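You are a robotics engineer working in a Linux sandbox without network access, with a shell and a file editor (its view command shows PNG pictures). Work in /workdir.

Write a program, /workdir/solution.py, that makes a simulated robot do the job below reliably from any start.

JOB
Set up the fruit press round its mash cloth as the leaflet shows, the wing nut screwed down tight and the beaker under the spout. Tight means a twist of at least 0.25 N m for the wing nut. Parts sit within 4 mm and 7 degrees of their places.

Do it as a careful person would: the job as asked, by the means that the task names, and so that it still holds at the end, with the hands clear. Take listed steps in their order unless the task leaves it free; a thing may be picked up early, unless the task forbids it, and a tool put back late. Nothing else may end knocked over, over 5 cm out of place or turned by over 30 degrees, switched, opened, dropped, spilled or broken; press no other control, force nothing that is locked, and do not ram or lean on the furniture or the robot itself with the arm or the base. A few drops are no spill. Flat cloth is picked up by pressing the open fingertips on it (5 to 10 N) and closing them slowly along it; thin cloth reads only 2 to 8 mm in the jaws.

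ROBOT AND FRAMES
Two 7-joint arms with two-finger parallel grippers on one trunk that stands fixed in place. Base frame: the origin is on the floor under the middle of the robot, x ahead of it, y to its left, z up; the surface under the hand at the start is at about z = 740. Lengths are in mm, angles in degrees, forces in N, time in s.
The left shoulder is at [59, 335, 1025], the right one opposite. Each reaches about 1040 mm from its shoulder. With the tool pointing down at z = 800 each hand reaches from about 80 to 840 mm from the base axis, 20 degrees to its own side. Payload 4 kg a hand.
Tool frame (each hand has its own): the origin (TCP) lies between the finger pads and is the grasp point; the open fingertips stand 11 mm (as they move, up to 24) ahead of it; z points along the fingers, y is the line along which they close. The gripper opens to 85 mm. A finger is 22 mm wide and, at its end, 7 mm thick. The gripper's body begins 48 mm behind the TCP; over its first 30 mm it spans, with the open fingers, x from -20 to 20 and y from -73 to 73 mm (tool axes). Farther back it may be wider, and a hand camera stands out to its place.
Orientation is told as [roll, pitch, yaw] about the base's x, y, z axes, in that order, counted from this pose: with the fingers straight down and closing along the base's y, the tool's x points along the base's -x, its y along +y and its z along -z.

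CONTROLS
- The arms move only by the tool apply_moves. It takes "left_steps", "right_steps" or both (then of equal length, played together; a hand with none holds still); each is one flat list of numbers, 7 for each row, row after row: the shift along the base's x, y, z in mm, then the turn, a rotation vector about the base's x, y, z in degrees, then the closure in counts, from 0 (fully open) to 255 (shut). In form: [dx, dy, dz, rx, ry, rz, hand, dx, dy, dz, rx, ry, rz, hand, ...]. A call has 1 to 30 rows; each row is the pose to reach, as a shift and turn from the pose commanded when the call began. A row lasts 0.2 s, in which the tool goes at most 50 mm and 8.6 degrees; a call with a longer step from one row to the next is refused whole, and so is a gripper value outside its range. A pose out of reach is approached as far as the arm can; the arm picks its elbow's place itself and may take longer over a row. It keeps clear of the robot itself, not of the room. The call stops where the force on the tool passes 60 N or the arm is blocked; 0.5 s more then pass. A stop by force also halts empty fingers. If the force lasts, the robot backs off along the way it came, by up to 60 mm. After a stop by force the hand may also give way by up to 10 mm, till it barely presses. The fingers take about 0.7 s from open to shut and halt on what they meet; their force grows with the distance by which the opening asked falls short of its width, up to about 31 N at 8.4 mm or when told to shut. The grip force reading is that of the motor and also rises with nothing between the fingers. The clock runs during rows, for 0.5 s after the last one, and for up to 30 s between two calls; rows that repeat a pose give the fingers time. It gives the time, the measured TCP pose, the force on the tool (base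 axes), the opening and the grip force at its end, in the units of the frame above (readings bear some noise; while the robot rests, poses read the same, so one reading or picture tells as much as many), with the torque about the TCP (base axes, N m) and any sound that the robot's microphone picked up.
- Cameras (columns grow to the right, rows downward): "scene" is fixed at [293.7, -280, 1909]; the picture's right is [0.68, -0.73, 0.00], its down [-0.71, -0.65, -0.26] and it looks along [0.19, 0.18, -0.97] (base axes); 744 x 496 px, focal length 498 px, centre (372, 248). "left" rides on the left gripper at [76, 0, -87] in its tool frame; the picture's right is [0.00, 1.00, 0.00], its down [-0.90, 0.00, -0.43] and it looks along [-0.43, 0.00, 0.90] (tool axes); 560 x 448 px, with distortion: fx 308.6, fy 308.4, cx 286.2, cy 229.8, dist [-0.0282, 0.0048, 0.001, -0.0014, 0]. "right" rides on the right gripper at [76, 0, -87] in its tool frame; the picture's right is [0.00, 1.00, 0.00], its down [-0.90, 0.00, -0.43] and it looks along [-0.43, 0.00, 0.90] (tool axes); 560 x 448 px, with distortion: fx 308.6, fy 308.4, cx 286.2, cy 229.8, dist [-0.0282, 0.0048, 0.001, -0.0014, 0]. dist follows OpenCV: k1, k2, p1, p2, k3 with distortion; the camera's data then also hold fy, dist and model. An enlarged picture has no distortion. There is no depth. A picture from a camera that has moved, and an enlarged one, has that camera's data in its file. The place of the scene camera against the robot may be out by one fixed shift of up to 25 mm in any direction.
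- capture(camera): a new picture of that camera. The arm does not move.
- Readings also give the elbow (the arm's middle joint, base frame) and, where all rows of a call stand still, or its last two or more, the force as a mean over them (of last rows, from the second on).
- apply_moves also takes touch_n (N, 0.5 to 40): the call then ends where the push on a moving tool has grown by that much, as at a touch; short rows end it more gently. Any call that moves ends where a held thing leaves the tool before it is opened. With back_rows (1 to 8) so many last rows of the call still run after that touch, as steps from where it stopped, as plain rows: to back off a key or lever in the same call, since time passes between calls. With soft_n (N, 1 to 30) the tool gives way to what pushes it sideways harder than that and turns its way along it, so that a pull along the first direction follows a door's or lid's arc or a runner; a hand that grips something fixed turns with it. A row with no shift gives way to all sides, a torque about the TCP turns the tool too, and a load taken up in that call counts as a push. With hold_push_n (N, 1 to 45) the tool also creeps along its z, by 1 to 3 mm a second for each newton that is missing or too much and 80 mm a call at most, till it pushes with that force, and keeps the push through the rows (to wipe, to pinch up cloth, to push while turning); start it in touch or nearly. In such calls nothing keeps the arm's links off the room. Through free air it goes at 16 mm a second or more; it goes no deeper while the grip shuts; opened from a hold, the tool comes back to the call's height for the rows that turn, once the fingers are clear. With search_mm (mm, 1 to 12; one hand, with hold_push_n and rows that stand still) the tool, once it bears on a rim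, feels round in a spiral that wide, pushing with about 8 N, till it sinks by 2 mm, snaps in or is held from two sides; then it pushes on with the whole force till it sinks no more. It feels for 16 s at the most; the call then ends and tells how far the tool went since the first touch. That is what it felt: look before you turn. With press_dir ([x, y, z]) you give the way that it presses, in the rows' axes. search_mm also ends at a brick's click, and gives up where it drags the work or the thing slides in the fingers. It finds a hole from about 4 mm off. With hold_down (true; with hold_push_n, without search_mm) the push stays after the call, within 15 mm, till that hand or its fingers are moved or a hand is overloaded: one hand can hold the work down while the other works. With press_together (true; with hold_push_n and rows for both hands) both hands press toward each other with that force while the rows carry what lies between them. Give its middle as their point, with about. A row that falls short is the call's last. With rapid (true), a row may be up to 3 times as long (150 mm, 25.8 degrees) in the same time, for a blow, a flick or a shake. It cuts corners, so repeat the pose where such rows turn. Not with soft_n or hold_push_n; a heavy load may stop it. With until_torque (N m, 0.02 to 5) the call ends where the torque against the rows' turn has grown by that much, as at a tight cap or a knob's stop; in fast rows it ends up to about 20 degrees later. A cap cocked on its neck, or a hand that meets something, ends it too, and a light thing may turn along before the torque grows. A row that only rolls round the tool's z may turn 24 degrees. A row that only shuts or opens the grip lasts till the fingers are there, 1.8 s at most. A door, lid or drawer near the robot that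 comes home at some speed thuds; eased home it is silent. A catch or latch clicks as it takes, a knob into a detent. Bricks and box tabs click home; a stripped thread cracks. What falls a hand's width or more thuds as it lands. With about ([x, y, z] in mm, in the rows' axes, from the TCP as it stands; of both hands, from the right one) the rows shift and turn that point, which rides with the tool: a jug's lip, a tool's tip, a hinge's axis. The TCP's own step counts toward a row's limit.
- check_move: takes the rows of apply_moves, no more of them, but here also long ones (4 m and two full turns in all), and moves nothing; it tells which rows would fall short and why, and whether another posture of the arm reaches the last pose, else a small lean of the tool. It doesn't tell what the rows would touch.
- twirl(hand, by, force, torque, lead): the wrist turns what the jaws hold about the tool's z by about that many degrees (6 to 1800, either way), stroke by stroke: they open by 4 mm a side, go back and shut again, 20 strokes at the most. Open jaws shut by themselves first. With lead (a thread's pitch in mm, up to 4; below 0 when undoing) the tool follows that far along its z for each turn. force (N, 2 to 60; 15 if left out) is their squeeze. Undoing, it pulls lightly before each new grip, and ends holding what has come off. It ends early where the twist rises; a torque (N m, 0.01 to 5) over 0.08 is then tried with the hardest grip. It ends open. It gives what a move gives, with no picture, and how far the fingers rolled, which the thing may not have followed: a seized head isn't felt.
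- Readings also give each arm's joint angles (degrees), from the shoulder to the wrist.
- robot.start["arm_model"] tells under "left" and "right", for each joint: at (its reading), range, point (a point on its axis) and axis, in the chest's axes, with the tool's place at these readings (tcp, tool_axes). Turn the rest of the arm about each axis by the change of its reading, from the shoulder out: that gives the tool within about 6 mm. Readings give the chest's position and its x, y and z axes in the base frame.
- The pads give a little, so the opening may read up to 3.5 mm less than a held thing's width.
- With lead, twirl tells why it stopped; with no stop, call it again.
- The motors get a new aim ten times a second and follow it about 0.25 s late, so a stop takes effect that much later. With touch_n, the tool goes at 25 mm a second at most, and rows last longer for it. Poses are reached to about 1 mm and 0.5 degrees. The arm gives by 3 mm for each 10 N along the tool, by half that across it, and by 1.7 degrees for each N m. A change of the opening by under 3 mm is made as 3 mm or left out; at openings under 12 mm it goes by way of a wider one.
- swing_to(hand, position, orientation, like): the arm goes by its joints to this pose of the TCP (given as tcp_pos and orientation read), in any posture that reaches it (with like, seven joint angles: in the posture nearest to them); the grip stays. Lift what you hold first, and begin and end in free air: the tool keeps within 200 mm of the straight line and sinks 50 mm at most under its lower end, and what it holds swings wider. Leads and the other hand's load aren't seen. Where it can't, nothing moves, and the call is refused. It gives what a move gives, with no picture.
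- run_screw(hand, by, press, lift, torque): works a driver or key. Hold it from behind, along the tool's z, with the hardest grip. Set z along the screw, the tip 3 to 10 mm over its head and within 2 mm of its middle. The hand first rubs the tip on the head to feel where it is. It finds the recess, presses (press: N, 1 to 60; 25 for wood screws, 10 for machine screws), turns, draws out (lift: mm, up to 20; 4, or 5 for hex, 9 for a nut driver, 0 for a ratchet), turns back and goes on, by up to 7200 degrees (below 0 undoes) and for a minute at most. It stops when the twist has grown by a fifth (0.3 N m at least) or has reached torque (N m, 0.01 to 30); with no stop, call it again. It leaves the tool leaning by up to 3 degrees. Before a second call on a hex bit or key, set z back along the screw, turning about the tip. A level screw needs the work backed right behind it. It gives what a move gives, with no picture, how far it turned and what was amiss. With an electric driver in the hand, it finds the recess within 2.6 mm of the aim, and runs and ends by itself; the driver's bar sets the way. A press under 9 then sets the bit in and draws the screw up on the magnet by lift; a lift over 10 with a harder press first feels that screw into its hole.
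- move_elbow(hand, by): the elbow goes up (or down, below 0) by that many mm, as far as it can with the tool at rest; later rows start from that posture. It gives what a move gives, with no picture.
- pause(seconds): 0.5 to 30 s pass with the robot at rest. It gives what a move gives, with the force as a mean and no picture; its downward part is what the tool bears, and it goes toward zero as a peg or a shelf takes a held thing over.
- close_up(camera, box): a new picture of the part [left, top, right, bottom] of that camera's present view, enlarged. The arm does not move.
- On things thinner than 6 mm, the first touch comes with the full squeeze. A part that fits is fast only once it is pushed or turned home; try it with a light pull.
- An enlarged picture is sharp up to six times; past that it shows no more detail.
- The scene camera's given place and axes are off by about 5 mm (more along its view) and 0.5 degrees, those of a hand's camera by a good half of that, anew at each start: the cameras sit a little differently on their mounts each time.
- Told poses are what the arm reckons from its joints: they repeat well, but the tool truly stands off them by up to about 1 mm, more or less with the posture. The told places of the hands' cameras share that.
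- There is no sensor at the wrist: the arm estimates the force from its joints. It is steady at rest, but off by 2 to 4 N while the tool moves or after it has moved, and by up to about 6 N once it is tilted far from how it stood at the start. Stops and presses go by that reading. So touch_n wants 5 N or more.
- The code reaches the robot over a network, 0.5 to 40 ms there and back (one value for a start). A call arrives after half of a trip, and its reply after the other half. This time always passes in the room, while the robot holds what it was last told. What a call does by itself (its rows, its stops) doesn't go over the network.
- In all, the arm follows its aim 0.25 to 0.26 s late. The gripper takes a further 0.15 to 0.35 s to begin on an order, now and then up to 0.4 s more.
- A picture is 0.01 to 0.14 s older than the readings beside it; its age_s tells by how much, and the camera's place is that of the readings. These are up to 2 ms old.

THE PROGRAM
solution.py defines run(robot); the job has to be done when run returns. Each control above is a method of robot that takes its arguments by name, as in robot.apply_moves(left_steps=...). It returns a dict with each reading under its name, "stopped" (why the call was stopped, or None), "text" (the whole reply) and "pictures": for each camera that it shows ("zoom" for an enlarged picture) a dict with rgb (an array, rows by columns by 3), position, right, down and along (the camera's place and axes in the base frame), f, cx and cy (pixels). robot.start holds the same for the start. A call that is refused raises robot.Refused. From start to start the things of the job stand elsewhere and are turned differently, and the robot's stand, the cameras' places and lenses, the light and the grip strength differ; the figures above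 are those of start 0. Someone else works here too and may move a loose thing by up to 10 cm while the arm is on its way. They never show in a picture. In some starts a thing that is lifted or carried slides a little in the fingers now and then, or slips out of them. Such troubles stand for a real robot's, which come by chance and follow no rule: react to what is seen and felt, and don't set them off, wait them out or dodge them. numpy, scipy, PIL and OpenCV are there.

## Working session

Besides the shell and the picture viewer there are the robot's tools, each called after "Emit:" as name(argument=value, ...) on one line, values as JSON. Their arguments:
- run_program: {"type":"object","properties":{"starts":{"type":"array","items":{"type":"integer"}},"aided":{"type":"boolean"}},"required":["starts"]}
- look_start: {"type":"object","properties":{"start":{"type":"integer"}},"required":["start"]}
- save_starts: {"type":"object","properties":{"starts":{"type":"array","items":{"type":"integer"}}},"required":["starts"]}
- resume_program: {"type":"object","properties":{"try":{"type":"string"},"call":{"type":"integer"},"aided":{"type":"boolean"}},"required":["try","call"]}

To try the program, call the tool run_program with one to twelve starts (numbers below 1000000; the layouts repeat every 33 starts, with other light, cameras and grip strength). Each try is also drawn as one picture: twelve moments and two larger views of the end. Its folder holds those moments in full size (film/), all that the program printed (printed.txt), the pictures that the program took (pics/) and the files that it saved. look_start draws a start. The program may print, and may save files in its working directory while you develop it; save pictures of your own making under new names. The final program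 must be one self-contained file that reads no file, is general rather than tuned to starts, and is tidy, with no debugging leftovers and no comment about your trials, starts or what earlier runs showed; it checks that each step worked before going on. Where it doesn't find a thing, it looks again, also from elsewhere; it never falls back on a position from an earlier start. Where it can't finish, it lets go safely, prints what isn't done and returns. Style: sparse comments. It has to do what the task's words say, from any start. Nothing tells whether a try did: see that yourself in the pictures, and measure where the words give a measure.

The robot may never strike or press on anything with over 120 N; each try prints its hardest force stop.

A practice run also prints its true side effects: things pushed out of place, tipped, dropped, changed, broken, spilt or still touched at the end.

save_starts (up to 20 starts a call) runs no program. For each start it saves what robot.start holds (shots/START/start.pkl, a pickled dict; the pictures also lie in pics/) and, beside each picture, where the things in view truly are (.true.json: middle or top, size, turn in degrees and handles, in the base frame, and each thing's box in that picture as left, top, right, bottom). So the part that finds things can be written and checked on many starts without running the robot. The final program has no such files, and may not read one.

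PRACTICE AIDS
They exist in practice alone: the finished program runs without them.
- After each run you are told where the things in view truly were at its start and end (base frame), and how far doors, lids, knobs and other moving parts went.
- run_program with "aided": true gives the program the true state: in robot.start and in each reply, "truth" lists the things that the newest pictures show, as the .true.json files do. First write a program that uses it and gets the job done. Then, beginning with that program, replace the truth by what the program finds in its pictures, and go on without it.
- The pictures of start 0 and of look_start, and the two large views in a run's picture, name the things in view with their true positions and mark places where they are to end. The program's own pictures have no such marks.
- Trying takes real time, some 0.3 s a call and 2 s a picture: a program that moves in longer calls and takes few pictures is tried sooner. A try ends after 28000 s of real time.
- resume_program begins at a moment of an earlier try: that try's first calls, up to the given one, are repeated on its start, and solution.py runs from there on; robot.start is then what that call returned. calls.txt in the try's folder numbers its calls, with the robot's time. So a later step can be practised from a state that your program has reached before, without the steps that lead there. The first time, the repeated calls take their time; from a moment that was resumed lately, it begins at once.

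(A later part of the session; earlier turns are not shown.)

```bash
cd /workdir; cat src/00*.py 2>/dev/null; cat src/10_geom.py src/20_parts.py src/25_hand.py
```

```text
"""Sets up the fruit press: basket, staples, boards, blocks, plate, wing nut and beaker."""
import contextlib
import functools
import itertools
import re

import cv2
import numpy as np
from numpy.linalg import inv as inverse
from scipy.ndimage import map_coordinates
from scipy.sparse.csgraph import dijkstra
from scipy.spatial import ConvexHull, cKDTree
from scipy.spatial.transform import Rotation

TABLE = 740.0
FAR = 72.0
UP = np.array([0.0, 0.0, 1.0])
DOWNWARD = np.diag([-1.0, 1.0, -1.0])
np.set_printoptions(suppress=True, linewidth=200, precision=2)  # dev
note = print  # dev
sketch = mark = lambda *a, **k: None  # dev


# ---------------------------------------------------------------- poses (4 x 4, mm and degrees)

def unit(v):
    v = np.asarray(v, float)
    return v / np.maximum(np.linalg.norm(v, axis=-1, keepdims=True), 1e-12)


def shift(x=0.0, y=0.0, z=0.0):
    T = np.eye(4)
    T[:3, 3] = x, y, z
    return T


def turn(x=0.0, y=0.0, z=0.0):
    T = np.eye(4)
    T[:3, :3] = Rotation.from_rotvec([x, y, z], degrees=True).as_matrix()
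    return T


def apply(T, points):
    return np.asarray(points, float) @ T[:3, :3].T + T[:3, 3]


def difference(A, B):
    """Shift and rotation vector, in the base's axes, that take pose A to pose B."""
    return np.r_[B[:3, 3] - A[:3, 3], Rotation.from_matrix(B[:3, :3] @ A[:3, :3].T).as_rotvec(degrees=True)]


def moved(T, step):
    out = turn(*step[3:]) @ T
    out[:3, 3] = T[:3, 3] + step[:3]
    return out


def raised(T, dz):
    return shift(z=dz) @ T


def heading(T):
    return np.degrees(np.arctan2(T[1, 0], T[0, 0]))


def tilt(T):
    return np.degrees(np.arccos(np.clip(T[2, 2], -1, 1)))


def wrap(angle, period=360.0):
    return (angle + period / 2) % period - period / 2


def arc(radius, start=0.0, end=360.0, count=36, centre=(0.0, 0.0)):
    a = np.radians(np.linspace(start, end, count, endpoint=end - start != 360))
    return np.c_[radius * np.cos(a), radius * np.sin(a)] + centre


def rectangle(x0, x1, y0, y1):
    return np.array([[x0, y0], [x1, y0], [x1, y1], [x0, y1]], float)


# ---------------------------------------------------------------- shapes

class Shape:
    """A rigid thing: samples of its edges, for fitting, and convex solids, for hiding and outlines."""

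    def __init__(self, spacing=2.0):
        self.spacing = spacing
        self.rows, self.solids, self.paints = [], [], []

    def edge(self, a, b, n1, n2, soft=False):
        a, b = np.asarray(a, float), np.asarray(b, float)
        length = np.linalg.norm(b - a)
        count = max(1, int(round(length / self.spacing)))
        for s in (np.arange(count) + 0.5) / count:
            self.rows.append(np.r_[a + s * (b - a), unit(b - a), n1, n2, soft, length / count])

    def prism(self, outline, z0, z1, T=np.eye(4), paint=None, edges="tbs"):
        """Outline (anticlockwise; clockwise for a hole) drawn out along z, with top, bottom and side edges."""
        outline = np.asarray(outline, float)
        low, high = (apply(T, np.c_[outline, np.full(len(outline), z)]) for z in (z0, z1))
        axis = T[:3, 2]
        normals = unit(np.cross(np.roll(low, -1, 0) - low, axis))
        for i in range(len(outline)):
            j = (i + 1) % len(outline)
            if "t" in edges:
                self.edge(high[i], high[j], normals[i], axis)
            if "b" in edges:
                self.edge(low[i], low[j], normals[i], -axis)
            if "s" in edges:
                self.edge(low[j], high[j], normals[i], normals[j], normals[i] @ normals[j] > 0.9)
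        if paint:
            self.solid(np.r_[low, high], paint)

    def solid(self, corners, paint):
        self.solids.append(np.asarray(corners, float))
        self.paints.append(paint)

    def finish(self):
        rows = np.array(self.rows).reshape(-1, 14)
        self.points, self.tangents, self.n1, self.n2 = (rows[:, i:i + 3] for i in (0, 3, 6, 9))
        self.soft, self.lengths = rows[:, 12] > 0, rows[:, 13]
        planes = [np.unique(ConvexHull(s).equations.round(5), axis=0) for s in self.solids]
        self.planes = np.concatenate(planes)
        self.firsts = np.cumsum([0] + [len(p) for p in planes[:-1]])
        self.corners = np.concatenate(self.solids)
        ends = np.cumsum([len(s) for s in self.solids])
        self.parts = [slice(end - len(s), end) for end, s in zip(ends, self.solids)]
        self.low, self.high = self.corners.min(0), self.corners.max(0)
        self.middle = (self.low + self.high) / 2
        self.radius = np.linalg.norm(self.corners - self.middle, axis=1).max()
        return self

    def resting(self, pose):
        """The pose, turned like this one, in which the shape stands over the origin and touches z = 0."""
        return shift(*-apply(pose, self.middle)[:2], -apply(pose, self.corners)[:, 2].min()) @ pose

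    def hides(self, points, eye, margin=0.0):
        """Whether the solids, grown by margin, lie between these points and the eye (own frame)."""
        depth = points @ self.planes[:, :3].T + self.planes[:, 3] - margin
        rate = (eye - points) @ self.planes[:, :3].T
        t = -depth / np.where(np.abs(rate) < 1e-9, 1e-9, rate)
        enter = np.maximum.reduceat(np.where(rate <= -1e-9, t, 0.0), self.firsts, axis=1)
        leave = np.minimum.reduceat(np.where(rate > -1e-9, t, 1.0), self.firsts, axis=1)
        return (np.maximum(enter, 0) < np.minimum(leave, 1)).any(1)

    def field(self):
        """A grid of the distance to the solids, out to FAR, and its spacing."""
        step = max(1.5, self.radius / 65)
        grid = np.full(((self.high - self.low + 2 * FAR) / step).astype(int) + 2, FAR, np.float32)
        for corners, planes in zip(self.solids, np.split(self.planes.astype(np.float32), self.firsts[1:])):
            first, last = (corners.min(0) - self.low) // step, (corners.max(0) - self.low + 2 * FAR) // step + 1
            box = tuple(slice(int(a), int(b)) for a, b in zip(first, last))
            x, y, z = ((axis * step + low - FAR).astype(np.float32) for axis, low in zip(np.ogrid[box], self.low))
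            depth = functools.reduce(np.maximum, ((a * x + b * y) + (c * z + d) for a, b, c, d in planes))
            out = [np.maximum(np.maximum(c.min() - axis, axis - c.max()), 0) for axis, c in zip((x, y, z), corners.T)]
            beyond = np.sqrt(out[0] ** 2 + out[1] ** 2 + out[2] ** 2)
            grid[box] = np.minimum(grid[box], np.where(beyond > 0, np.maximum(depth, beyond), depth))
        return grid, step

    def distance(self, points):
        """A lower bound of the distance from the points (own frame) to the solids."""
        grid, step = self.field
        return map_coordinates(grid, ((points - self.low + FAR) / step).T, order=1, cval=FAR)

    def facing(self, eye):
        """Indices of the edge samples that an eye (own frame) can see."""
        sight = unit(eye - self.points)
        a, b = (sight * self.n1).sum(1), (sight * self.n2).sum(1)
        show = np.where(self.soft, a * b < 0, np.maximum(a, b) > 0.05)
        show &= np.abs((sight * self.tangents).sum(1)) < 0.97
        index = np.flatnonzero(show)
        lifted = self.points[index] + 0.3 * unit(self.n1[index] + self.n2[index])
        return index[~self.hides(lifted, eye, -0.05)]


# ---------------------------------------------------------------- the parts (z up, origin at the bottom)

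ON_EDGE = turn(x=90)
TRAY_FLOOR, CLOTH_TOP, SPINDLE_TOP = 78.0, 148.0, 246.0
LUG_HOLE, LUG_TOP = np.array([10.0, 76.0]), 84.0
NOTCH, BATTEN_TOP = 24.0, 26.0
BEAKER_SPOT = np.array([0.0, -126.0, 14.0])


def base_shape():
    """Origin on the spindle's axis; the spout points along -y."""
    shape = Shape(5.0)
    shape.prism(rectangle(-115, 115, -165, 110), 0, 12, paint="wood", edges="ts")
    shape.prism(rectangle(-113, 113, -163, 108), 0, 14, paint="wood", edges="")
    for angle in (90, 210, 330):
        shape.prism(rectangle(78, 112, -12, 12), 14, 18, turn(z=angle), "red", edges="")
        shape.prism(rectangle(74, 96, -8, 8), 18, 74, turn(z=angle), "red", edges="")
    shape.prism(arc(94, count=24), 73, TRAY_FLOOR, paint="red", edges="")
    outer, inner = arc(97, -85, 265, 25), arc(92, -85, 265, 25)
    for k in range(24):
        shape.prism([inner[k], outer[k], outer[k + 1], inner[k + 1]], TRAY_FLOOR, 93, paint="red", edges="")
    shape.prism(np.r_[arc(96.9, -85, 265, 61), arc(91.6, 265, -85, 61)], TRAY_FLOOR, 93, edges="t")
    shape.prism(rectangle(-9.5, 9.5, -112.5, -95), 75, 86, paint="red", edges="ts")
    shape.solid(np.r_[np.c_[arc(53.2, count=20), np.full(20, TRAY_FLOOR)], np.c_[arc(53.2, count=20), np.full(20, 138)],
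                      np.c_[arc(47, count=20), np.full(20, CLOTH_TOP)]], "cloth")
    shape.spacing = 2.0
    shape.prism(arc(6.9, count=24), CLOTH_TOP, SPINDLE_TOP - 3, paint="steel", edges="s")
    shape.prism(arc(5.2, count=16), SPINDLE_TOP - 3, SPINDLE_TOP + 0.4, paint="steel", edges="t")
    return shape.finish()


def basket_shape():
    """Origin on the basket's axis; the middle stave stands on +x."""
    shape = Shape(3.0)
    for k in range(-3, 4):
        shape.prism(rectangle(56.3, 63.1, -10.4, 10.4), 0, 92, turn(z=25.2 * k), "wood")
    hoop = arc(63.9, -86, 86, 15)
    for z0, z1 in ((12, 26), (69, 83)):
        for a, b in zip(hoop, hoop[1:]):
            shape.prism([0.98 * a, a, b, 0.98 * b], z0, z1, paint="steel", edges="")
            for z, way in ((z0, -UP), (z1, UP)):
                shape.edge(np.r_[a, z], np.r_[b, z], np.r_[unit(a + b), 0], way)
    shape.spacing = 1.5
    for k in (1, -1):
        add_lug(shape, shift(*LUG_HOLE * [1, k], LUG_TOP) @ turn(z=90 - 90 * k))
    return shape.finish()


def add_lug(shape, T=np.eye(4)):
    """Origin at the mouth of the hole; the lug points along +y."""
    shape.prism(rectangle(-8, 8, -11.5, 7.9), -10.8, 0, T, "steel")
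    shape.prism(arc(3.35, count=16)[::-1], -10.8, 0, T, edges="t")
    return shape


def add_bar(shape, z0, z1, notched_below, T):
    top = [(40, z1), (33.5, z1), (32, z1 - 3), (16, z1 - 3), (14.5, z1)]
    top += [(-x, z) for x, z in top[::-1]]
    bottom = [(-x, z0 + z1 - z) for x, z in top] if notched_below else [(-40, z0), (40, z0)]
    shape.prism(bottom + top, -7, 7, T @ ON_EDGE)
    shape.prism(rectangle(-40, 40, z0 + 3 * notched_below, z1 - 3), -7, 7, T @ ON_EDGE, "wood", edges="")
    for x0, x1 in ((-40, -33.5), (-14.5, 14.5), (33.5, 40)):
        shape.prism(rectangle(x0, x1, z0, z1), -7, 7, T @ ON_EDGE, "wood", edges="")


def board_shape():
    """Origin at the middle of the full disc; the round side is +x."""
    shape = Shape(2.0)
    rim = arc(55, -89.5, 89.5, 25)
    shape.prism(np.r_[rim, [(0.4, 8), (7.8, 8), (7.8, -8), (0.4, -8)]], 0, 11.8)
    shape.prism(arc(55, -81.8, 81.8, 15), 0, 11.8, paint="wood", edges="")
    for k in (1, -1):
        shape.prism(rectangle(0.4, 8, *sorted((8 * k, 54.5 * k))), 0, 11.8, paint="wood", edges="")
    add_bar(shape, 11.8, BATTEN_TOP, False, shift(NOTCH) @ turn(z=90))
    return shape.finish()


def block_shape():
    shape = Shape(1.5)
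    add_bar(shape, 0, 20, True, np.eye(4))
    return shape.finish()


def plate_shape():
    shape = Shape()
    shape.prism(arc(37, count=48), 0, 8, paint="red")
    shape.prism(arc(15, count=32), 8, 20, paint="red")
    shape.prism(arc(7.8, count=24)[::-1], 0, 20, edges="t")
    return shape.finish()


def nut_shape():
    shape = Shape(1.2)
    shape.prism(arc(13.8, count=32), 0, 18, paint="dark")
    shape.prism(arc(8.4, count=24)[::-1], 0, 18, edges="t")
    for angle in (0, 180):
        wing = [(12.5, 3.8), (35.4, 9.4), (39.5, 25.7), (31, 29.5), (12.5, 16)]
        shape.prism(wing, -3.85, 3.85, turn(z=angle) @ ON_EDGE, "dark")
    return shape.finish()


def staple_shape():
    """Origin under the middle of the head."""
    shape = Shape(0.8)
    side = [(1.8, 0), (3, 1.2), (3, 14.8), (1.8, 16)]
    shape.prism(side + [(-y, z) for y, z in side[::-1]], -14.8, 14.8, turn(z=90) @ ON_EDGE, "green")
    for x in (-10, 10):
        shape.prism(arc(2.0, count=16, centre=(x, 0)), -22, 0, paint="steel", edges="sb")
    return shape.finish()


def box_shape(outline, height, spacing=100.0):
    shape = Shape(spacing)
    shape.prism(outline, 0, height, paint="wood")
    return shape.finish()


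def beaker_shape():
    shape = Shape()
    shape.prism(arc(25), 0, 49.8, edges="bs")
    shape.prism(arc(25), 0, 3, paint="white", edges="")
    ring = arc(1, count=18)
    for a, b in zip(ring, np.roll(ring, -1, 0)):
        shape.prism([22 * a, 25 * a, 25 * b, 22 * b], 3, 49.8, paint="white", edges="")
        shape.prism([21.9 * a, 25.8 * a, 25.8 * b, 21.9 * b], 49.8, 52.5, paint="blue", edges="")
    shape.prism(arc(25.8), 49.8, 52.5, edges="tb")
    shape.prism(arc(21.9)[::-1], 49.8, 52.5, edges="t")
    return shape.finish()


def leaflet_shape():
    """Origin at the middle of the sheet's lower edge; it leans back along +x."""
    shape = Shape(8.0)
    shape.prism(rectangle(0, 3, -212, 212), 0, 299, turn(y=30), "paper")
    return shape.finish()


class Kind:
    """A sort of thing: its shape, telling colours, the turn after which it looks the same, and its count.

    Its bed is the turn that lays it on its side, for those that can wait like that.
    """

    def __init__(self, name, shape, paints, period, count, least_area, least_score=0.3, bed=np.eye(4)):
        self.name, self.shape, self.paints, self.bed = name, shape, paints, bed
        self.period, self.count, self.least_area, self.least_score = period, count, least_area, least_score

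    def marks(self):
        """The corners of the solids that have its telling colours."""
        return np.concatenate([s for s, paint in zip(self.shape.solids, self.shape.paints) if paint in self.paints])


BASE = Kind("press base", base_shape(), ["red", "wood"], 360, 1, 6000, 0.12)
LEAFLET = Kind("leaflet", leaflet_shape(), ["paper"], 360, 1, 15000, 0.12)
BASKET = Kind("basket half", basket_shape(), ["wood"], 360, 2, 1200, 0.22, turn(y=90))
HOLDER = Kind("staple block", box_shape(rectangle(-58, 58, -20, 20), 30, 2.5), ["wood"], 180, 1, 2000)
BOARD = Kind("half board", board_shape(), ["wood"], 360, 2, 2000)
BLOCK = Kind("notched block", block_shape(), ["wood"], 180, 4, 500, 0.24, ON_EDGE)
PLATE = Kind("pressure plate", plate_shape(), ["red"], 15, 1, 1500)
BEAKER = Kind("beaker", beaker_shape(), ["blue"], 15, 1, 40, 0.2, turn(x=89))
NUT = Kind("wing nut", nut_shape(), ["dark"], 180, 1, 300, 0.15, ON_EDGE)
STAPLE = Kind("staple", staple_shape(), ["green"], 180, 2, 60, 0.2, ON_EDGE)
LUG = Kind("lug", add_lug(Shape(0.8)).finish(), [], 360, 0, 0)
UNSEEN = Kind("whatever stands on the table", box_shape(rectangle(380, 1200, -800, 800), 265), [], 360, 0, 0)
LOOSE = (BASKET, HOLDER, BOARD, PLATE, BLOCK, BEAKER, NUT)


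class Thing:
    def __init__(self, kind, pose):
        self.kind, self.shape, self.pose = kind, kind.shape, pose
        self.place, self.bad_grips = None, []

    @property
    def middle(self):
        return apply(self.pose, self.shape.middle)

    @property
    def toppled(self):
        return min(tilt(self.pose @ same) for same in likenesses(self.kind)) > 25


def likenesses(kind):
    """The turns of a part after which it looks the same."""
    turns = [turn(z=yaw) for yaw in range(0, 360, kind.period)]
    return turns + [T @ shift(z=20) @ turn(x=180) for T in turns] if kind is BLOCK else turns


# ---------------------------------------------------------------- the robot's own geometry

SHOULDER = np.array([60.0, 330.0, 1024.7])
UPPER_ARM, FOREARM, HAND_LENGTH = 421.0, 314.3, 309.5
LENS = np.array([76.0, 0.0, -87.0])
LENS_TILT = 25.5
OPEN = 85.2
SIDES = {"left": 1, "right": -1}


def fingertip(gap):
    """How far the fingertips stand ahead of the TCP at this opening."""
    return np.sqrt(57.0 ** 2 - (37.0 - (OPEN - gap) / 2) ** 2) - 32.4


def finger_outlines(gap):
    """Outlines in the tool's (y, z), with their half widths along x, of one finger's pieces."""
    y, z = gap / 2, fingertip(gap)
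    swing = np.radians(45.0 * (OPEN - gap) / OPEN - 7)
    knuckle = np.array([30.6 + 31.7 * np.cos(swing), -83.0 + 31.7 * np.sin(swing)])
    joint = np.array([y + 6.0, z - 44.0])
    return [(rectangle(y, y + 7, z - 37.5, z), 11.0),
            (rectangle(y + 7, y + 13.5, z - 42, z - 6.5), 8.5),
            (np.array([(y + 13.5, z - 39), (y + 13.5, z - 54), (y + 28, z - 54), (y + 28, z - 44.5)]), 13.5),
            (np.r_[arc(6.5, count=8, centre=(y + 25, z - 50)), arc(6.5, count=8, centre=knuckle)], 13.5),
            (np.r_[arc(6.0, count=8, centre=joint), arc(6.0, count=8, centre=(13, -77))], 15.5)]


@functools.lru_cache(maxsize=None)
def gripper_shape(gap):
    """The fingers as the hand's own camera sees them."""
    shape = Shape(1.5)
    for side in (0, 180):
        frame = turn(z=side) @ turn(z=90) @ turn(x=90)
        for outline, half in finger_outlines(gap):
            shape.prism(outline, -half, half, frame, "dark", edges="")
    shape.prism(rectangle(-20, 20, -38, 38), -100, -48, paint="dark", edges="")
    return shape.finish()


@functools.lru_cache(maxsize=None)
def gripper_balls(gap):
    """Balls (x, y, z, radius) in the tool's frame that stand for the hand, its camera and the wrist."""
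    balls = []
    for outline, half in finger_outlines(gap):
        ring = outline[ConvexHull(outline).vertices]
        for a, b in zip(ring, np.roll(ring, -1, 0)):
            for s in np.arange(0, 1, 1 / np.ceil(np.linalg.norm(b - a) / 8)):
                y, z = a + s * (b - a)
                balls += [(x, k * y, z, 0) for x in (-half, 0, half) for k in (1, -1)]
    for z, width, half in ((-54, 18, 13.5), (-66, 27, 13.5), (-78, 35, 13.5), (-92, 32, 10)):
        balls += [(x, y, z, 6) for x in (-half, half) for y in np.linspace(-width, width, 7)]
    balls += [(x, y, -108, 9) for x, y in arc(29, count=12)]
    balls += [(-44, y, z, 13) for y in (-7, 7) for z in (-93, -116)]
    balls += [(82, 0, -100, 22), (55, 0, -116, 9), (60, -22, -160, 28), (60, 22, -160, 28)]
    balls += [(0, 0, -z, 42) for z in range(140, 320, 28)]
    return np.array(balls, float)


def posture(side, poses):
    """Wrist distance, the last three joint angles and the elbow for these tool poses, elbow up."""
    mirror = np.array([1.0, side, 1.0])
    axes = poses[..., :3, :3] * mirror[:, None] * mirror
    wrist = poses[..., :3, 3] * mirror - HAND_LENGTH * axes[..., 2] - SHOULDER
    span = np.linalg.norm(wrist, axis=-1)
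    out = unit(wrist)
    rise = unit(UP - out[..., 2:] * out)
    cos = np.clip((UPPER_ARM ** 2 + span ** 2 - FOREARM ** 2) / (2 * UPPER_ARM * span), -1, 1)[..., None]
    elbow = UPPER_ARM * (cos * out + np.sqrt(1 - cos ** 2) * rise)
    fore, hinge = unit(wrist - elbow), np.cross(rise, out)
    local = np.stack([np.cross(hinge, fore), hinge, fore], -2) @ (axes * [-1, -1, 1])
    roll = np.degrees(np.arctan2(local[..., 1, 2], local[..., 0, 2]))
    bend = np.degrees(np.arccos(np.clip(local[..., 2, 2], -1, 1)))
    spin = np.degrees(np.arctan2(local[..., 2, 1], -local[..., 2, 0]))
    return span, roll, bend, spin, (elbow + SHOULDER) * mirror


def strain(side, poses, in_passing=False):
    """Zero for a pose that comes easily to the arm, one at the edge of what it should be asked."""
    span, roll, bend, spin, _ = posture(side, poses)
    terms = [np.interp(span, (660, 718, 726, 729, 800), (0, 0.9, 1, 1.12, 3)), (310 - span) / 40,
             (bend - 100) / 12, (35 - bend) / 20, (np.abs(roll) - 70) / 35]
    if in_passing:
        return np.maximum(np.max(terms, axis=0), 0) / 1.12
    return np.maximum(np.max(terms + [(np.abs(spin) - 140) / 27], axis=0), 0)


def bearing(side, position):
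    return np.degrees(np.arctan2(position[..., 1] - side * SHOULDER[1], position[..., 0] - SHOULDER[0]))


def to_course(side, pose, last_joint=None):
    """Position, spin and lean of a pose; the spin counts from the wrist's stop, so blends never cross it."""
    pointing = pose[:3, 2]
    lean = Rotation.from_rotvec(unit(np.cross(-UP, pointing)) * np.arccos(np.clip(-pointing[2], -1, 1)))
    yaw = heading(lean.inv().as_matrix() @ pose[:3, :3] @ DOWNWARD)
    rough = 180 - side * (posture(side, pose)[3] if last_joint is None else last_joint)
    spin = rough + wrap(yaw - bearing(side, pose[:3, 3]) - rough)
    return np.r_[pose[:3, 3], spin, (lean.as_rotvec(degrees=True) @ turn(z=yaw)[:3, :3])[:2]]


def from_course(side, courses):
    courses = np.atleast_2d(courses)
    yaw = courses[:, 3] + bearing(side, courses[:, :3])
    turns = (Rotation.from_rotvec(yaw[:, None] * UP, degrees=True)
             * Rotation.from_rotvec(np.c_[courses[:, 4:], np.zeros(len(courses))], degrees=True))
    poses = np.tile(np.eye(4), (len(courses), 1, 1))
    poses[:, :3, :3] = turns.as_matrix() @ DOWNWARD
    poses[:, :3, 3] = courses[:, :3]
    return poses


def tool_pose(position, yaw, pitch=0.0):
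    pose = shift(*position) @ turn(z=yaw) @ turn(y=pitch)
    pose[:3, :3] = pose[:3, :3] @ DOWNWARD
    return pose


def viewpoint(target, distance, yaw, elevation, above_centre=8.0):
    """The tool pose whose camera looks at the target from this distance, heading and elevation."""
    pose = tool_pose((0, 0, 0), yaw, LENS_TILT - 90 + elevation - above_centre)
    eye = target - distance * (turn(z=yaw) @ turn(y=elevation))[:3, 0]
    pose[:3, 3] = eye - pose[:3, :3] @ LENS
    return pose
```

```bash
cd /workdir; cat src/30_view.py src/35_fit.py
```

```text
# ---------------------------------------------------------------- pictures

def ramp(x, low, high):
    return np.clip((x - low) / (high - low), 0, 1)


def contrast(change):
    """The size of a change of colour, with hue counting for more than brightness."""
    grey = change.mean(-1, keepdims=True)
    return np.sqrt(grey[..., 0] ** 2 + 2.0 * ((change - grey) ** 2).sum(-1))


class Camera:
    """What has been learnt of a camera: how it sits on its mount, where the tool is, and its colour cast."""

    def __init__(self):
        self.mount, self.tool_offsets, self.casts = np.eye(4), [], []

    @property
    def tool(self):
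        first = self.tool_offsets[0]
        return moved(first, np.mean([difference(first, offset) for offset in self.tool_offsets[:8]], 0))


class View:
    """A picture and the pose of its camera, whose axes are right, down and along."""

    def __init__(self, picture, camera, enlarged=False):
        self.camera, self.enlarged = camera, enlarged
        self.rgb = np.asarray(picture["rgb"])
        self.height, self.width = self.rgb.shape[:2]
        self.told = np.eye(4)
        axes = np.array([picture[k] for k in ("right", "down", "along")], float).T
        self.told[:3, :3] = Rotation.from_matrix(axes).as_matrix()
        self.told[:3, 3] = picture["position"]
        self.focal = np.array([picture["f"], picture.get("fy", picture["f"])], float)
        self.centre = np.array([picture["cx"], picture["cy"]], float)
        self.dist = picture.get("dist")
        self.tones = cv2.GaussianBlur(self.rgb.astype(np.float32) + 4, (0, 0), 0.8)
        self.screens, self.edge_cache = [], {}

    @property
    def pose(self):
        return self.told @ self.camera.mount

    @property
    def eye(self):
        return self.pose[:3, 3]

    def project(self, points):
        local = apply(inverse(self.pose), points)
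        x, y = np.moveaxis(local[..., :2] / np.maximum(local[..., 2:], 1.0), -1, 0)
        if self.dist is not None:
            k1, k2, p1, p2, k3 = self.dist
            r2 = np.minimum(x * x + y * y, 3.0)
            g = 1 + r2 * (k1 + r2 * (k2 + r2 * k3))
            x, y = (x * g + 2 * p1 * x * y + p2 * (r2 + 2 * x * x), y * g + p1 * (r2 + 2 * y * y) + 2 * p2 * x * y)
        return np.stack([x, y], -1) * self.focal + self.centre

    def scale(self, point):
        """Pixels to the millimetre at this point."""
        return self.focal[0] / max((point - self.eye) @ self.pose[:3, 2], 30.0)

    def ray(self, pixel):
        """The direction in which this pixel looks."""
        aim = np.array(pixel, float)
        for _ in range(3):
            ray = self.pose[:3, :3] @ np.r_[(aim - self.centre) / self.focal, 1]
            aim += pixel - self.project(self.eye + 100 * ray)
        return unit(ray)

    def at_height(self, pixel, z):
        """The point at this height that shows in this pixel."""
        ray = self.ray(pixel)
        return self.eye + ray * (z - self.eye[2]) / min(ray[2], -1e-3)

    def inside(self, pixels, border=2):
        return ((pixels > border) & (pixels < [self.width - border, self.height - border])).all(-1)

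    def read(self, image, pixels):
        grid = (pixels - 0.5).astype(np.float32)
        return cv2.remap(image, grid[..., 0], grid[..., 1], cv2.INTER_LINEAR, borderMode=cv2.BORDER_REPLICATE)

    def hidden(self, points, screens):
        out = np.zeros(len(points), bool)
        for shape, pose, margin in screens:
            back = inverse(pose)
            local, eye = apply(back, points), apply(back, self.eye)
            sight = eye - local
            along = np.clip(((shape.middle - local) * sight).sum(1) / (sight * sight).sum(1), 0, 1)
            near = np.linalg.norm(local + along[:, None] * sight - shape.middle, axis=1) < shape.radius + margin
            near &= ~out
            if near.any():
                out[near] = shape.hides(local[near], eye, margin)
        return out

    def visible(self, shape, pose, screens=()):
        index = shape.facing(apply(inverse(pose), self.eye))
        points = apply(pose, shape.points[index])
        ahead = (points - self.eye) @ self.pose[:3, 2] > 20
        keep = ahead & self.inside(self.project(points))
        index, points = index[keep], points[keep]
        return index[~self.hidden(points, list(screens) + self.screens)]

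    def profiles(self, shape, pose, index, reach):
        """Pixels and normals of these edge samples, and contrast and brightness across each, pixel by pixel."""
        points = apply(pose, shape.points[index])
        pixels = self.project(points)
        along = unit(self.project(points + 0.5 * shape.tangents[index] @ pose[:3, :3].T) - pixels)
        across = along[:, ::-1] * [1, -1]
        grid = pixels[:, None] + np.arange(-reach - 1, reach + 2)[:, None] * across[:, None]
        tones = sum(self.read(self.tones, grid + s * along[:, None]) for s in (-1.5, 0, 1.5)) / 3
        return pixels, across, contrast((tones[:, 2:] - tones[:, :-2]) / 2), tones[:, 1:-1].mean(2)

    def edge_maps(self, tolerance):
        """For eight directions, how surely (out of 255) an edge runs that way within this many pixels."""
        if 0 not in self.edge_cache:
            dx, dy = (cv2.Sobel(np.sqrt(self.tones), cv2.CV_32F, *order) / 8 for order in ((1, 0), (0, 1)))
            angles = np.arange(8, dtype=np.float32) * np.float32(np.pi / 8)
            strength = np.array([contrast(dy * np.cos(a) - dx * np.sin(a)) for a in angles])
            sureness = ramp(strength, 0.08, 0.6) * (strength / (strength.max(0) + 1e-6)) ** 6
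            self.edge_cache[0] = (255 * sureness).astype(np.uint8)
        if tolerance not in self.edge_cache:
            disc = cv2.getStructuringElement(cv2.MORPH_ELLIPSE, (2 * tolerance + 1,) * 2)
            self.edge_cache[tolerance] = np.array([cv2.GaussianBlur(cv2.dilate(m, disc), (0, 0), 0.6 * tolerance)
                                                   for m in self.edge_cache[0]])
        return self.edge_cache[tolerance]

    def learn_cast(self):
        """The table's colour, taken from the bluer part of what lies at its height."""
        grid = np.mgrid[400:800:8, -500:500:8, TABLE:TABLE + 1].reshape(3, -1).T
        grid = grid[self.inside(self.project(grid))]
        grid = grid[~self.hidden(grid, self.screens)]
        if len(grid) > 200:
            tones = self.read(cv2.blur(self.rgb, (5, 5)), self.project(grid)[None])[0] + 8.0
            warmth = tones[:, 0] / tones[:, 2]
            low, high = np.percentile(warmth, [10, 40])
            self.camera.casts.append(np.median(tones[(warmth >= low) & (warmth <= high)], 0))

    def colours(self):
        """For each paint, how likely each pixel is to show it."""
        smooth = cv2.GaussianBlur(self.rgb.astype(np.float32), (0, 0), 0.6) + 8
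        tones = np.log(smooth / np.median(self.camera.casts, 0).astype(np.float32))
        light, rg, gb = tones.mean(2), tones[..., 0] - tones[..., 1], tones[..., 1] - tones[..., 2]
        red = ramp(rg - gb, 0.2, 0.4)
        green = ramp(-rg, 0.1, 0.25) * ramp(gb, 0.05, 0.2)
        bleached = 0.14 * ramp(smooth.max(2), 215, 255)
        wood = ramp(rg + gb + bleached, 0.27, 0.45) * (1 - red) * (1 - green)
        blue = ramp(-rg - gb, 0.1, 0.3)
        plain = (1 - red) * (1 - green) * (1 - wood) * (1 - blue)
        table = (plain > 0.5) & (np.abs(light) < 0.45)
        light = light - (np.median(light[table]) if table.any() else 0)
        share, around, hue = (cv2.blur(plain * image, (91, 91)) for image in (1, light, rg))
        shade = np.minimum(around / (share + 0.01), 0) - light
        warmer = ramp(cv2.GaussianBlur(plain * (rg - hue / (share + 0.01)), (0, 0), 1.2), 0.004, 0.022)
        dark = plain * (0.55 * ramp(shade, 0.2, 0.55) * (1 - warmer) + warmer * ramp(shade, -0.1, 0.2))
        return dict(red=red, green=green, wood=wood, blue=blue, dark=dark,
                    paper=np.maximum(ramp(light, 0.1, 0.3), red + wood))

    def paint(self, shape, pose, canvas, inks, scale=1.0, corner=(0, 0)):
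        """Fills the outline of each solid on the canvas with its ink, the lowest first."""
        points = apply(pose, shape.corners)
        depths = (points - self.eye) @ self.pose[:3, 2]
        pixels = ((self.project(points) - corner) * scale - 0.5).clip(-4000, 4000)
        pixels = np.round(pixels * 16).astype(np.int32)
        for k in np.argsort([points[part, 2].mean() for part in shape.parts]):
            part = shape.parts[k]
            if depths[part].max() > 25:
                cv2.fillConvexPoly(canvas, cv2.convexHull(pixels[part][depths[part] > 5]), inks[k], shift=4)
        return canvas

    def clear_of(self, screens, paints=None):
        """One where neither the fingers nor these things show; with paints, only what looks like those counts."""
        free = np.ones((self.height, self.width), np.uint8)
        for shape, pose, _ in sorted(screens, key=lambda screen: screen[1][2, 3]):
            self.paint(shape, pose, free, [int(bool(paints) and paint not in (*paints, "paper", "cloth"))
                                           for paint in shape.paints])
        for shape, pose, _ in self.screens:
            self.paint(shape, pose, free, [0] * len(shape.parts))
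        return cv2.erode(free, np.ones((5, 5), np.uint8)).astype(np.float32)

    def blobs(self, paint, free):
        """Middle, longer side and area, in pixels, of each patch of this paint."""
        marked = (self.colours[paint] * free > 0.5).astype(np.uint8)
        marked = cv2.morphologyEx(marked, cv2.MORPH_CLOSE, np.ones((5, 5), np.uint8))
        return [(np.array([left + width / 2, top + height / 2]), max(width, height), area)
                for left, top, width, height, area in cv2.connectedComponentsWithStats(marked)[2][1:] if area > 10]


# ---------------------------------------------------------------- fitting shapes to pictures

ON_TABLE = np.array([8, 8, 0.1, 0.03, 0.03, 8])
ANYHOW = np.array([8, 8, 8, 10, 10, 10])
SURENESS = 0.1  # mm: one picture never places a thing better than this, however many edges it shows


def edge_pull(view, shape, pose, index, blur):
    """How far each edge sample is from an edge of the picture, its weight, and how that changes as it moves."""
    points = apply(pose, shape.points[index])
    scale = view.scale(apply(pose, shape.middle))
    blur = max(blur * scale, 0.9)
    reach = int(2.2 * blur + 3)
    pixels, across, strength, brightness = view.profiles(shape, pose, index, reach)
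    before, middle, after = strength[:, :-2], strength[:, 1:-1], strength[:, 2:]
    peaks = np.where((middle >= before) & (middle > after), ramp(middle / np.sqrt(brightness[:, 1:-1]), 0.12, 1.2), 0)
    offsets = np.arange(1 - reach, reach) + np.clip(
        0.5 * (before - after) / np.minimum(before - 2 * middle + after, -1e-6), -0.5, 0.5)
    votes = np.sqrt(peaks) * np.exp(-0.5 * (offsets / blur) ** 2)
    best = np.arange(len(index)), votes.argmax(1)
    trust = votes[best] ** 2 / (votes.sum(1) + 0.05)
    length = np.minimum(shape.lengths[index] * scale / 10, 1)
    weights = trust * length / (0.15 + 0.25 * blur ** 2 + (0.15 * scale) ** 2)
    weights /= 1 + weights.sum() * (SURENESS * scale) ** 2
    slopes = np.stack([((view.project(points + 0.05 * e) - pixels) * across).sum(1) for e in np.eye(3)], 1) / 0.05
    return offsets[best], weights, slopes, points, votes[best]


def twist_rows(slopes, points, frame):
    return np.c_[slopes @ frame[:3, :3], np.radians(np.cross(points - frame[:3, 3], slopes)) @ frame[:3, :3]]


def nudge(frame, twist):
    """The motion that shifts and turns things along and about the axes of this frame."""
    return frame @ moved(np.eye(4), twist) @ inverse(frame)


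def refine(views, things, spread, screens, frame, reach=3.0, twist=np.zeros(6)):
    """The motion, within spread along the frame's axes, that fits these things' edges best, and the fit."""
    for step, blur in enumerate(np.r_[np.geomspace(reach, 0.35, 6), 0.35]):
        motion = nudge(frame, twist)
        if step in (0, 3):
            seen = [(view, thing, view.visible(thing.shape, motion @ thing.pose, screens + screens_of(things, thing)))
                    for view in views for thing in things]
        normal, target, votes = np.diag(1 / spread ** 2), -twist / spread ** 2, []
        for view, thing, index in seen:
            if len(index) > 3:
                offsets, weights, slopes, points, vote = edge_pull(view, thing.shape, motion @ thing.pose, index, blur)
                rows = twist_rows(slopes, points, shift(*(frame[:3, :3] @ twist[:3])) @ frame)
                normal, target = normal + rows.T @ (rows * weights[:, None]), target + rows.T @ (weights * offsets)
                votes.append(vote)
        if not votes:
            return np.eye(4), 0.0
        twist = twist + np.linalg.solve(normal, target)
    return nudge(frame, twist), np.concatenate(votes).mean()


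def settle(views, thing, screens, spread=ON_TABLE, reach=3.0):
    """Fits a thing that lies still to the views; tells how well its edges fit."""
    frame = shift(*thing.middle)
    motion, fit = refine(views, [thing], spread, screens, frame, reach)
    thing.pose = motion @ thing.pose
    return fit


def sweep(views, shape, poses, axes, extent, step, screens):
    """Of these poses, shifted by up to extent along two axes, the one whose edges fit the views best."""
    offsets = np.arange(-extent, extent + 0.1, step)
    shifts = np.stack(np.meshgrid(offsets, offsets), -1).reshape(-1, 2) @ axes
    found = []
    for pose in poses:
        total, count = np.zeros(len(shifts)), 20
        for view in views:
            index = view.visible(shape, pose, screens)
            index = index[::1 + len(index) // 200]
            if len(index):
                points = apply(pose, shape.points[index])
                along = view.project(points + 0.5 * shape.tangents[index] @ pose[:3, :3].T) - view.project(points)
                ways = np.round(np.arctan2(along[:, 1], along[:, 0]) * 8 / np.pi).astype(int) % 8
                maps = view.edge_maps(int(np.clip(0.6 * step * view.scale(apply(pose, shape.middle)), 1, 8)))
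                pixels = view.project(points + shifts[:, None]).clip(0, [view.width - 1, view.height - 1]).astype(int)
                total, count = total + maps[ways, pixels[..., 1], pixels[..., 0]].sum(1), count + len(index)
        found.append((total.max() / count, shift(*shifts[total.argmax()]) @ pose))
    return max(found, key=lambda entry: entry[0])[1]


def sweep_table(views, thing, screens, extent, angle, step=2.0):
    about = shift(*thing.middle)
    poses = [nudge(about, [0, 0, 0, 0, 0, yaw]) @ thing.pose for yaw in range(-angle, angle + 1, 6)]
    thing.pose = sweep(views, thing.shape, poses, np.eye(3)[:2], extent, step, screens)


def calibrate(views, things, slack=0.0):
    """Fits the cameras' mounts together with the poses of the things, which may show up to slack out of place."""
    cameras = list(dict.fromkeys(view.camera for view in views))
< truncated lines 286-290 >
... > 20:
            shown = thing.pose
            if slack:
                shown = sweep([view], thing.shape, [shown], view.pose[:3, :2].T, slack, 1.5, screens)
            seen.append((view, k, index, shown[:3, 3] - thing.pose[:3, 3]))
    spread = np.r_[np.tile([3, 3, 5, 0.4, 0.4, 0.4], len(cameras)), np.tile(ON_TABLE, len(things))]
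    total = np.zeros(len(spread))
    for step, blur in enumerate((2.5, 3.0, 2.5, 2.0, 1.5, 1.0, 0.7, 0.5, 0.35, 0.35)):
        normal, target = np.diag(1 / spread ** 2), -total / spread ** 2
        frames = [shift(*thing.pose[:3, 3]) for thing in things]
        for view, k, index, lead in seen:
            lead = lead * (step == 0)
            offsets, weights, slopes, points, _ = edge_pull(view, things[k].shape, shift(*lead) @ things[k].pose, index, blur)
            rows = np.c_[-twist_rows(slopes, points, view.pose), twist_rows(slopes, points, frames[k])]
            columns = (6 * np.array([[cameras.index(view.camera)], [len(cameras) + k]]) + np.arange(6)).ravel()
            normal[np.ix_(columns, columns)] += rows.T @ (rows * weights[:, None])
            target[columns] += rows.T @ (weights * (offsets + slopes @ lead))
        changes = np.linalg.solve(normal, target)
        total += changes
        for camera, change in zip(cameras, changes.reshape(-1, 6)):
            camera.mount = camera.mount @ moved(np.eye(4), change)
        for thing, frame, change in zip(things, frames, changes.reshape(-1, 6)[len(cameras):]):
            thing.pose = nudge(frame, change) @ thing.pose


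def screens_of(things, but=None):
    return [(thing.shape, thing.pose, 0.3) for thing in things if thing is not but]


# ---------------------------------------------------------------- finding things by colour and outline

class Patch:
    """The part of a view round some pixels, shrunk so that outlines can be matched against it quickly."""

    def __init__(self, view, kind, free, pixel, scale, slack=0.0):
        self.view, self.kind = view, kind
        self.scale = min(1.0, 40 / (kind.shape.radius * scale))
        self.half = int(1.45 * kind.shape.radius * scale * self.scale) + 6
        self.slack = int(slack * self.scale)
        size = 2 * (self.half + self.slack)
        warp = np.c_[np.eye(2) * self.scale, size / 2 - 0.5 + (0.5 - np.asarray(pixel)) * self.scale]

        def cut(image):
            return cv2.warpAffine(cv2.GaussianBlur(image, (0, 0), 0.4 / self.scale), warp, (size, size))

        self.pixel, self.free = np.asarray(pixel), cut(free)
        self.maps = {paint: cut(view.colours[paint] * free) for paint in kind.paints}

    def masks(self, pose):
        inks = [1 + (self.kind.paints.index(p) + 1 if p in self.kind.paints else 0) for p in self.kind.shape.paints]
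        canvas = np.zeros((2 * self.half,) * 2, np.uint8)
        corner = self.view.project(apply(pose, self.kind.shape.middle)) - self.half / self.scale
        self.view.paint(self.kind.shape, pose, canvas, inks, self.scale, corner)
        near = cv2.dilate((canvas > 0).astype(np.float32), np.ones((3, 3), np.uint8))
        ring = cv2.dilate(near, np.ones((7, 7), np.uint8)) - near
        return [(canvas == k + 2).astype(np.float32) for k in range(len(self.kind.paints))], ring

    def match(self, pose):
        """The best score that this pose reaches when shifted, and the pixel at which its middle then shows."""
        masks, ring = self.masks(pose)
        area = sum(mask.sum() for mask in masks) + 1e-6
        score = sum(cv2.matchTemplate(2 * self.maps[paint] - self.free, mask, cv2.TM_CCORR)
                    for paint, mask in zip(self.kind.paints, masks)) / area
        score -= cv2.matchTemplate(sum(self.maps.values()), ring, cv2.TM_CCORR) / (ring.sum() + 1e-6)
        _, best, _, place = cv2.minMaxLoc(score)
        return best, self.pixel + (np.array(place) - self.slack) / self.scale

    def best_upright(self, middle, yaws):
        """Score, heading and middle of the best match of an upright thing near this middle."""
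        score, pixel, yaw = max(((*self.match(centred(self.kind, middle, turn(z=yaw))), yaw) for yaw in yaws),
                                key=lambda found: found[0])
        return score, yaw, self.view.at_height(pixel, middle[2])


def centred(kind, middle, orientation):
    return shift(*middle) @ orientation @ shift(*-kind.shape.middle)


def colour_fit(views, kind, pose, screens):
    """How well the colours in and round the outline fit, and in how many whole views that was seen."""
    middle, total, count = apply(pose, kind.shape.middle), 0.0, 0.0
    marks = apply(pose, 0.8 * kind.marks + 0.2 * kind.marks.mean(0))
    for view in views:
        if (middle - view.eye) @ view.pose[:3, 2] > 40 and view.inside(view.project(middle), -60):
            in_front = [screen for screen in screens if view.hidden(marks, [screen]).mean() > 0.15]
            free = view.clear_of(in_front) * view.clear_of(screens, kind.paints)
            patch = Patch(view, kind, free, view.project(middle), view.scale(middle))
            masks, ring = patch.masks(pose)
            shown = sum((mask * patch.free).sum() for mask in masks)
            if shown > 3:
                inside = sum((mask * patch.maps[paint]).sum() for paint, mask in zip(kind.paints, masks)) / shown
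                outside = (ring * sum(patch.maps.values())).sum() / max((ring * patch.free).sum(), 0.3 * ring.sum())
                share = (shown / sum(mask.sum() for mask in masks)) ** 2
                total, count = total + share * (inside - outside), count + share
    return total / max(count, 1e-6), count


def within_bounds(point):
    return 280 < point[0] < 1100 and abs(point[1]) < 800 and TABLE - 15 < point[2] < TABLE + 260


def sightings(view, kind, screens):
    """Scores and poses of the likeliest upright place of this kind in each patch of its colour."""
    free = view.clear_of(screens)
    for pixel, length, area in view.blobs(kind.paints[0], free):
        middle = view.at_height(pixel, TABLE + kind.shape.middle[2])
        scale = view.scale(middle)
        if within_bounds(middle) and area > kind.least_area * scale ** 2:
            size = kind.shape.radius * scale
            patch = Patch(view, kind, free, pixel, scale, max(length / 2 - 0.4 * size, 0.7 * size))
            score, yaw, middle = patch.best_upright(middle, range(0, kind.period, 15))
            if score > 0.15:
                score, yaw, middle = patch.best_upright(middle, range(yaw - 9, yaw + 10, 3))
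                yield score, centred(kind, middle, turn(z=yaw))


def merit(views, thing, screens, edges):
    """A score for a find, from the fit of its edges and of its colours."""
    colours, shown = colour_fit(views, thing.kind, thing.pose, screens)
    note(f"  {thing.kind.name} {thing.middle.round()} {heading(thing.pose):.0f} t{tilt(thing.pose):.0f} e{edges:.2f} c{colours:.2f} n{shown:.1f}")  # dev
    return edges * colours * min(shown / 0.5, 1)


def find(views, kind, count, known):
    """Up to count things of this kind that stand on the table in these views, besides the known ones."""
    found = []
    while len(found) < count:
        screens, scored = screens_of(known + found), []
        seen = [sighting for view in views for sighting in sightings(view, kind, screens)]
        for _, pose in sorted(seen, key=lambda sighting: -sighting[0])[:10 * count]:
            if not any(alike(kind, pose, other.pose) for _, other in scored):
                thing = Thing(kind, pose)
                if kind is NUT:
                    sweep_table(views, thing, screens, 14, 24)
                edges = settle(views, thing, screens, reach=2 if kind is NUT else 5)
                scored.append((merit(views, thing, screens, edges), thing))
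        before = len(found)
        for score, thing in sorted(scored, key=lambda entry: -entry[0]):
            if score > kind.least_score and len(found) < count and not any(overlap(thing, t) for t in known + found):
                found.append(thing)
        if len(found) == before:
            break
    return found


def crossing(eyes, rays, guess):
    """The point nearest to these lines of sight; along lines that all run one way, the guess decides."""
    across = np.eye(3) - np.asarray(rays)[:, :, None] * np.asarray(rays)[:, None]
    pull = np.einsum("nij,nj->i", across, eyes)
    return np.linalg.solve(across.sum(0) + 1e-3 * np.eye(3), pull + 1e-3 * np.asarray(guess))


def stray_points(views, kind, screens, near):
    """Points at which the kind's colour shows though no known thing accounts for it, the likeliest first."""
    seen = []
    for view in views:
        for pixel, _, area in view.blobs(kind.paints[0], view.clear_of(screens, kind.paints)):
            low = view.at_height(pixel, TABLE + 10)
            if 0.5 * kind.least_area < area / view.scale(low) ** 2 < 8 * kind.shape.radius ** 2:
                seen.append((view.eye, view.ray(pixel), low))
    eyes, rays, lows = np.reshape(seen, (-1, 3, 3)).transpose(1, 0, 2)
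    pairs = [[i, j] for i, j in itertools.combinations(range(len(seen)), 2) if (eyes[i] != eyes[j]).any()]
    points = list(filter(within_bounds, [*lows, *(crossing(eyes[k], rays[k], lows[k[0]]) for k in pairs)]))

    def support(point):
        misses = np.linalg.norm(np.cross(point - eyes, rays), axis=1) / (0.3 * kind.shape.radius + 2)
        return np.exp(-misses ** 2).sum() - np.linalg.norm((point - near)[:2]) / 300 - (point[2] - TABLE) / 250

    apart = []
    for point in sorted(points, key=support, reverse=True):
        if all(np.linalg.norm((point - other)[:2]) > kind.shape.radius + 25 for other in apart):
            apart.append(point)
    return apart


def orientations(kind):
    for slope in np.arange(0, 181, 22.5):
        count = max(1, round(16 * np.sin(np.radians(slope))))
        for yaw, spin in itertools.product(np.arange(count) * 360 / count, np.arange(0, kind.period, 22.5)):
            yield turn(z=yaw) @ turn(x=slope) @ turn(z=spin)


def stray_poses(views, kind, point, screens):
    """Poses near this point, turned any way, whose outlines suit the colours in the views."""
    patches = [Patch(view, kind, view.clear_of(screens, kind.paints), view.project(point), view.scale(point),
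                     kind.shape.radius * view.scale(point)) for view in views]

    def placed(middle, orientation):
        scores, pixels = zip(*(patch.match(centred(kind, middle, orientation)) for patch in patches))
        eyes, rays = [view.eye for view in views], [view.ray(pixel) for view, pixel in zip(views, pixels)]
        middle = crossing(eyes, rays, middle)
        miss = np.linalg.norm(np.cross(middle - eyes, rays), axis=1).mean()
        return np.mean(scores) - miss / kind.shape.radius, middle, orientation

    starts = []
    for found in sorted((placed(point, T) for T in orientations(kind)), key=lambda found: -found[0]):
        if len(starts) < 12 and not any(alike(kind, found[2], other[2], np.inf, 35) for other in starts):
            starts.append(found)
    for found in starts:
        for angle in (12, 8, 5, 3):
            steps = angle * np.r_[np.zeros((1, 3)), np.eye(3), -np.eye(3)]
            found = max((placed(found[1], turn(*step) @ found[2]) for step in steps), key=lambda found: found[0])
        yield centred(kind, *found[1:])


def gap_under(thing, known):
    points = apply(thing.pose, thing.shape.points)
    gaps = [other.shape.distance(apply(inverse(other.pose), points)).min() for other in known]
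    return min(points[:, 2].min() - TABLE, *gaps)


def squared(thing, known):
    """A copy of a thing with its steepest axis upright, let down on what is under it."""
    axis = thing.pose[:3, np.abs(thing.pose[2, :3]).argmax()]
    righting = np.degrees(np.arccos(min(abs(axis[2]), 1))) * unit(np.cross(axis * np.sign(axis[2]), UP))
    copy = Thing(thing.kind, nudge(shift(*apply(thing.pose, thing.kind.marks.mean(0))), [0, 0, 0, *righting]) @ thing.pose)
    gap = gap_under(copy, known)
    copy.pose = raised(copy.pose, -gap * (abs(gap) < 6))
    return copy


def find_stray(views, kind, point, known, likely):
    """A list with the thing of this kind that lies near this point, any way up or in one of the likely poses."""
    screens, whole = screens_of(known), [view for view in views if not view.enlarged]
    options = [(Thing(kind, pose), ON_TABLE, 1.2) for pose in likely]
    for pose in stray_poses(whole, kind, point, screens):
        thing = Thing(kind, pose)
        settle(views, thing, screens, ANYHOW, 0.06 * kind.shape.radius + 0.5)
        options += [option for option in ((thing, ANYHOW, 1.0), (squared(thing, known), ON_TABLE, 1.2))
                    if -5 < gap_under(option[0], known) < 4]
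    best, found = 0.5 * kind.least_score, []
    for thing, spread, favour in options:
        edges = settle(views, thing, screens, spread, 2)
        score = favour * edges * merit(whole, thing, screens, edges)
        if score > best and (kind is STAPLE or not any(overlap(thing, other) for other in known)):
            best, found = score, [thing]
    return found


def find_leaflet(views, known):
    """The leaflet, by the foot of its sheet in a plan of the table pieced together from the views."""
    grid = np.moveaxis(np.mgrid[620:1120:4, -800:800:4, TABLE:TABLE + 1][..., 0], 0, -1)
    total, count = np.zeros(grid.shape[:2]), 0.5
    for view in views:
        pixels = view.project(grid)
        free = view.read(view.clear_of(screens_of(known)), pixels) * view.inside(pixels)
        total, count = total + free * (2 * view.read(view.colours["paper"], pixels) - 1), count + free
    plan = (total / count).astype(np.float32)
    pattern = np.zeros((61, 141), np.float32)
    pattern[24:36, 9:132] = -1
    pattern[30:36, 17:124] = 1
    found = []
    for yaw in range(-30, 31, 2):
        turned = cv2.warpAffine(pattern, cv2.getRotationMatrix2D((70, 30), yaw, 1), pattern.shape[::-1])
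        scores = cv2.filter2D(plan, -1, turned, borderType=cv2.BORDER_CONSTANT)
        place = grid[np.unravel_index(scores.argmax(), scores.shape)]
        found.append((scores.max(), shift(*place) @ turn(z=yaw)))
    leaflet = Thing(LEAFLET, max(found, key=lambda entry: entry[0])[1])
    fit = settle(views, leaflet, screens_of(known), reach=7)
    note(f"  leaflet {leaflet.pose[:2, 3].round()} {heading(leaflet.pose):.0f} {max(f[0] for f in found):.0f} e{fit:.2f}")  # dev
    return [leaflet] if fit > 0.3 else []


def alike(kind, a, b, distance=10, angle=12):
    middle = shift(*kind.shape.middle)
    steps = [difference(a @ same @ middle, b @ middle) for same in likenesses(kind)]
    return any(np.linalg.norm(s[:3]) < distance and np.linalg.norm(s[3:]) < angle for s in steps)


def overlap(a, b):
    return any((y.shape.distance(apply(inverse(y.pose) @ x.pose, x.shape.points)) < -1).mean() > 0.04
               for x, y in ((a, b), (b, a))) or a.kind is b.kind and alike(a.kind, a.pose, b.pose)
```

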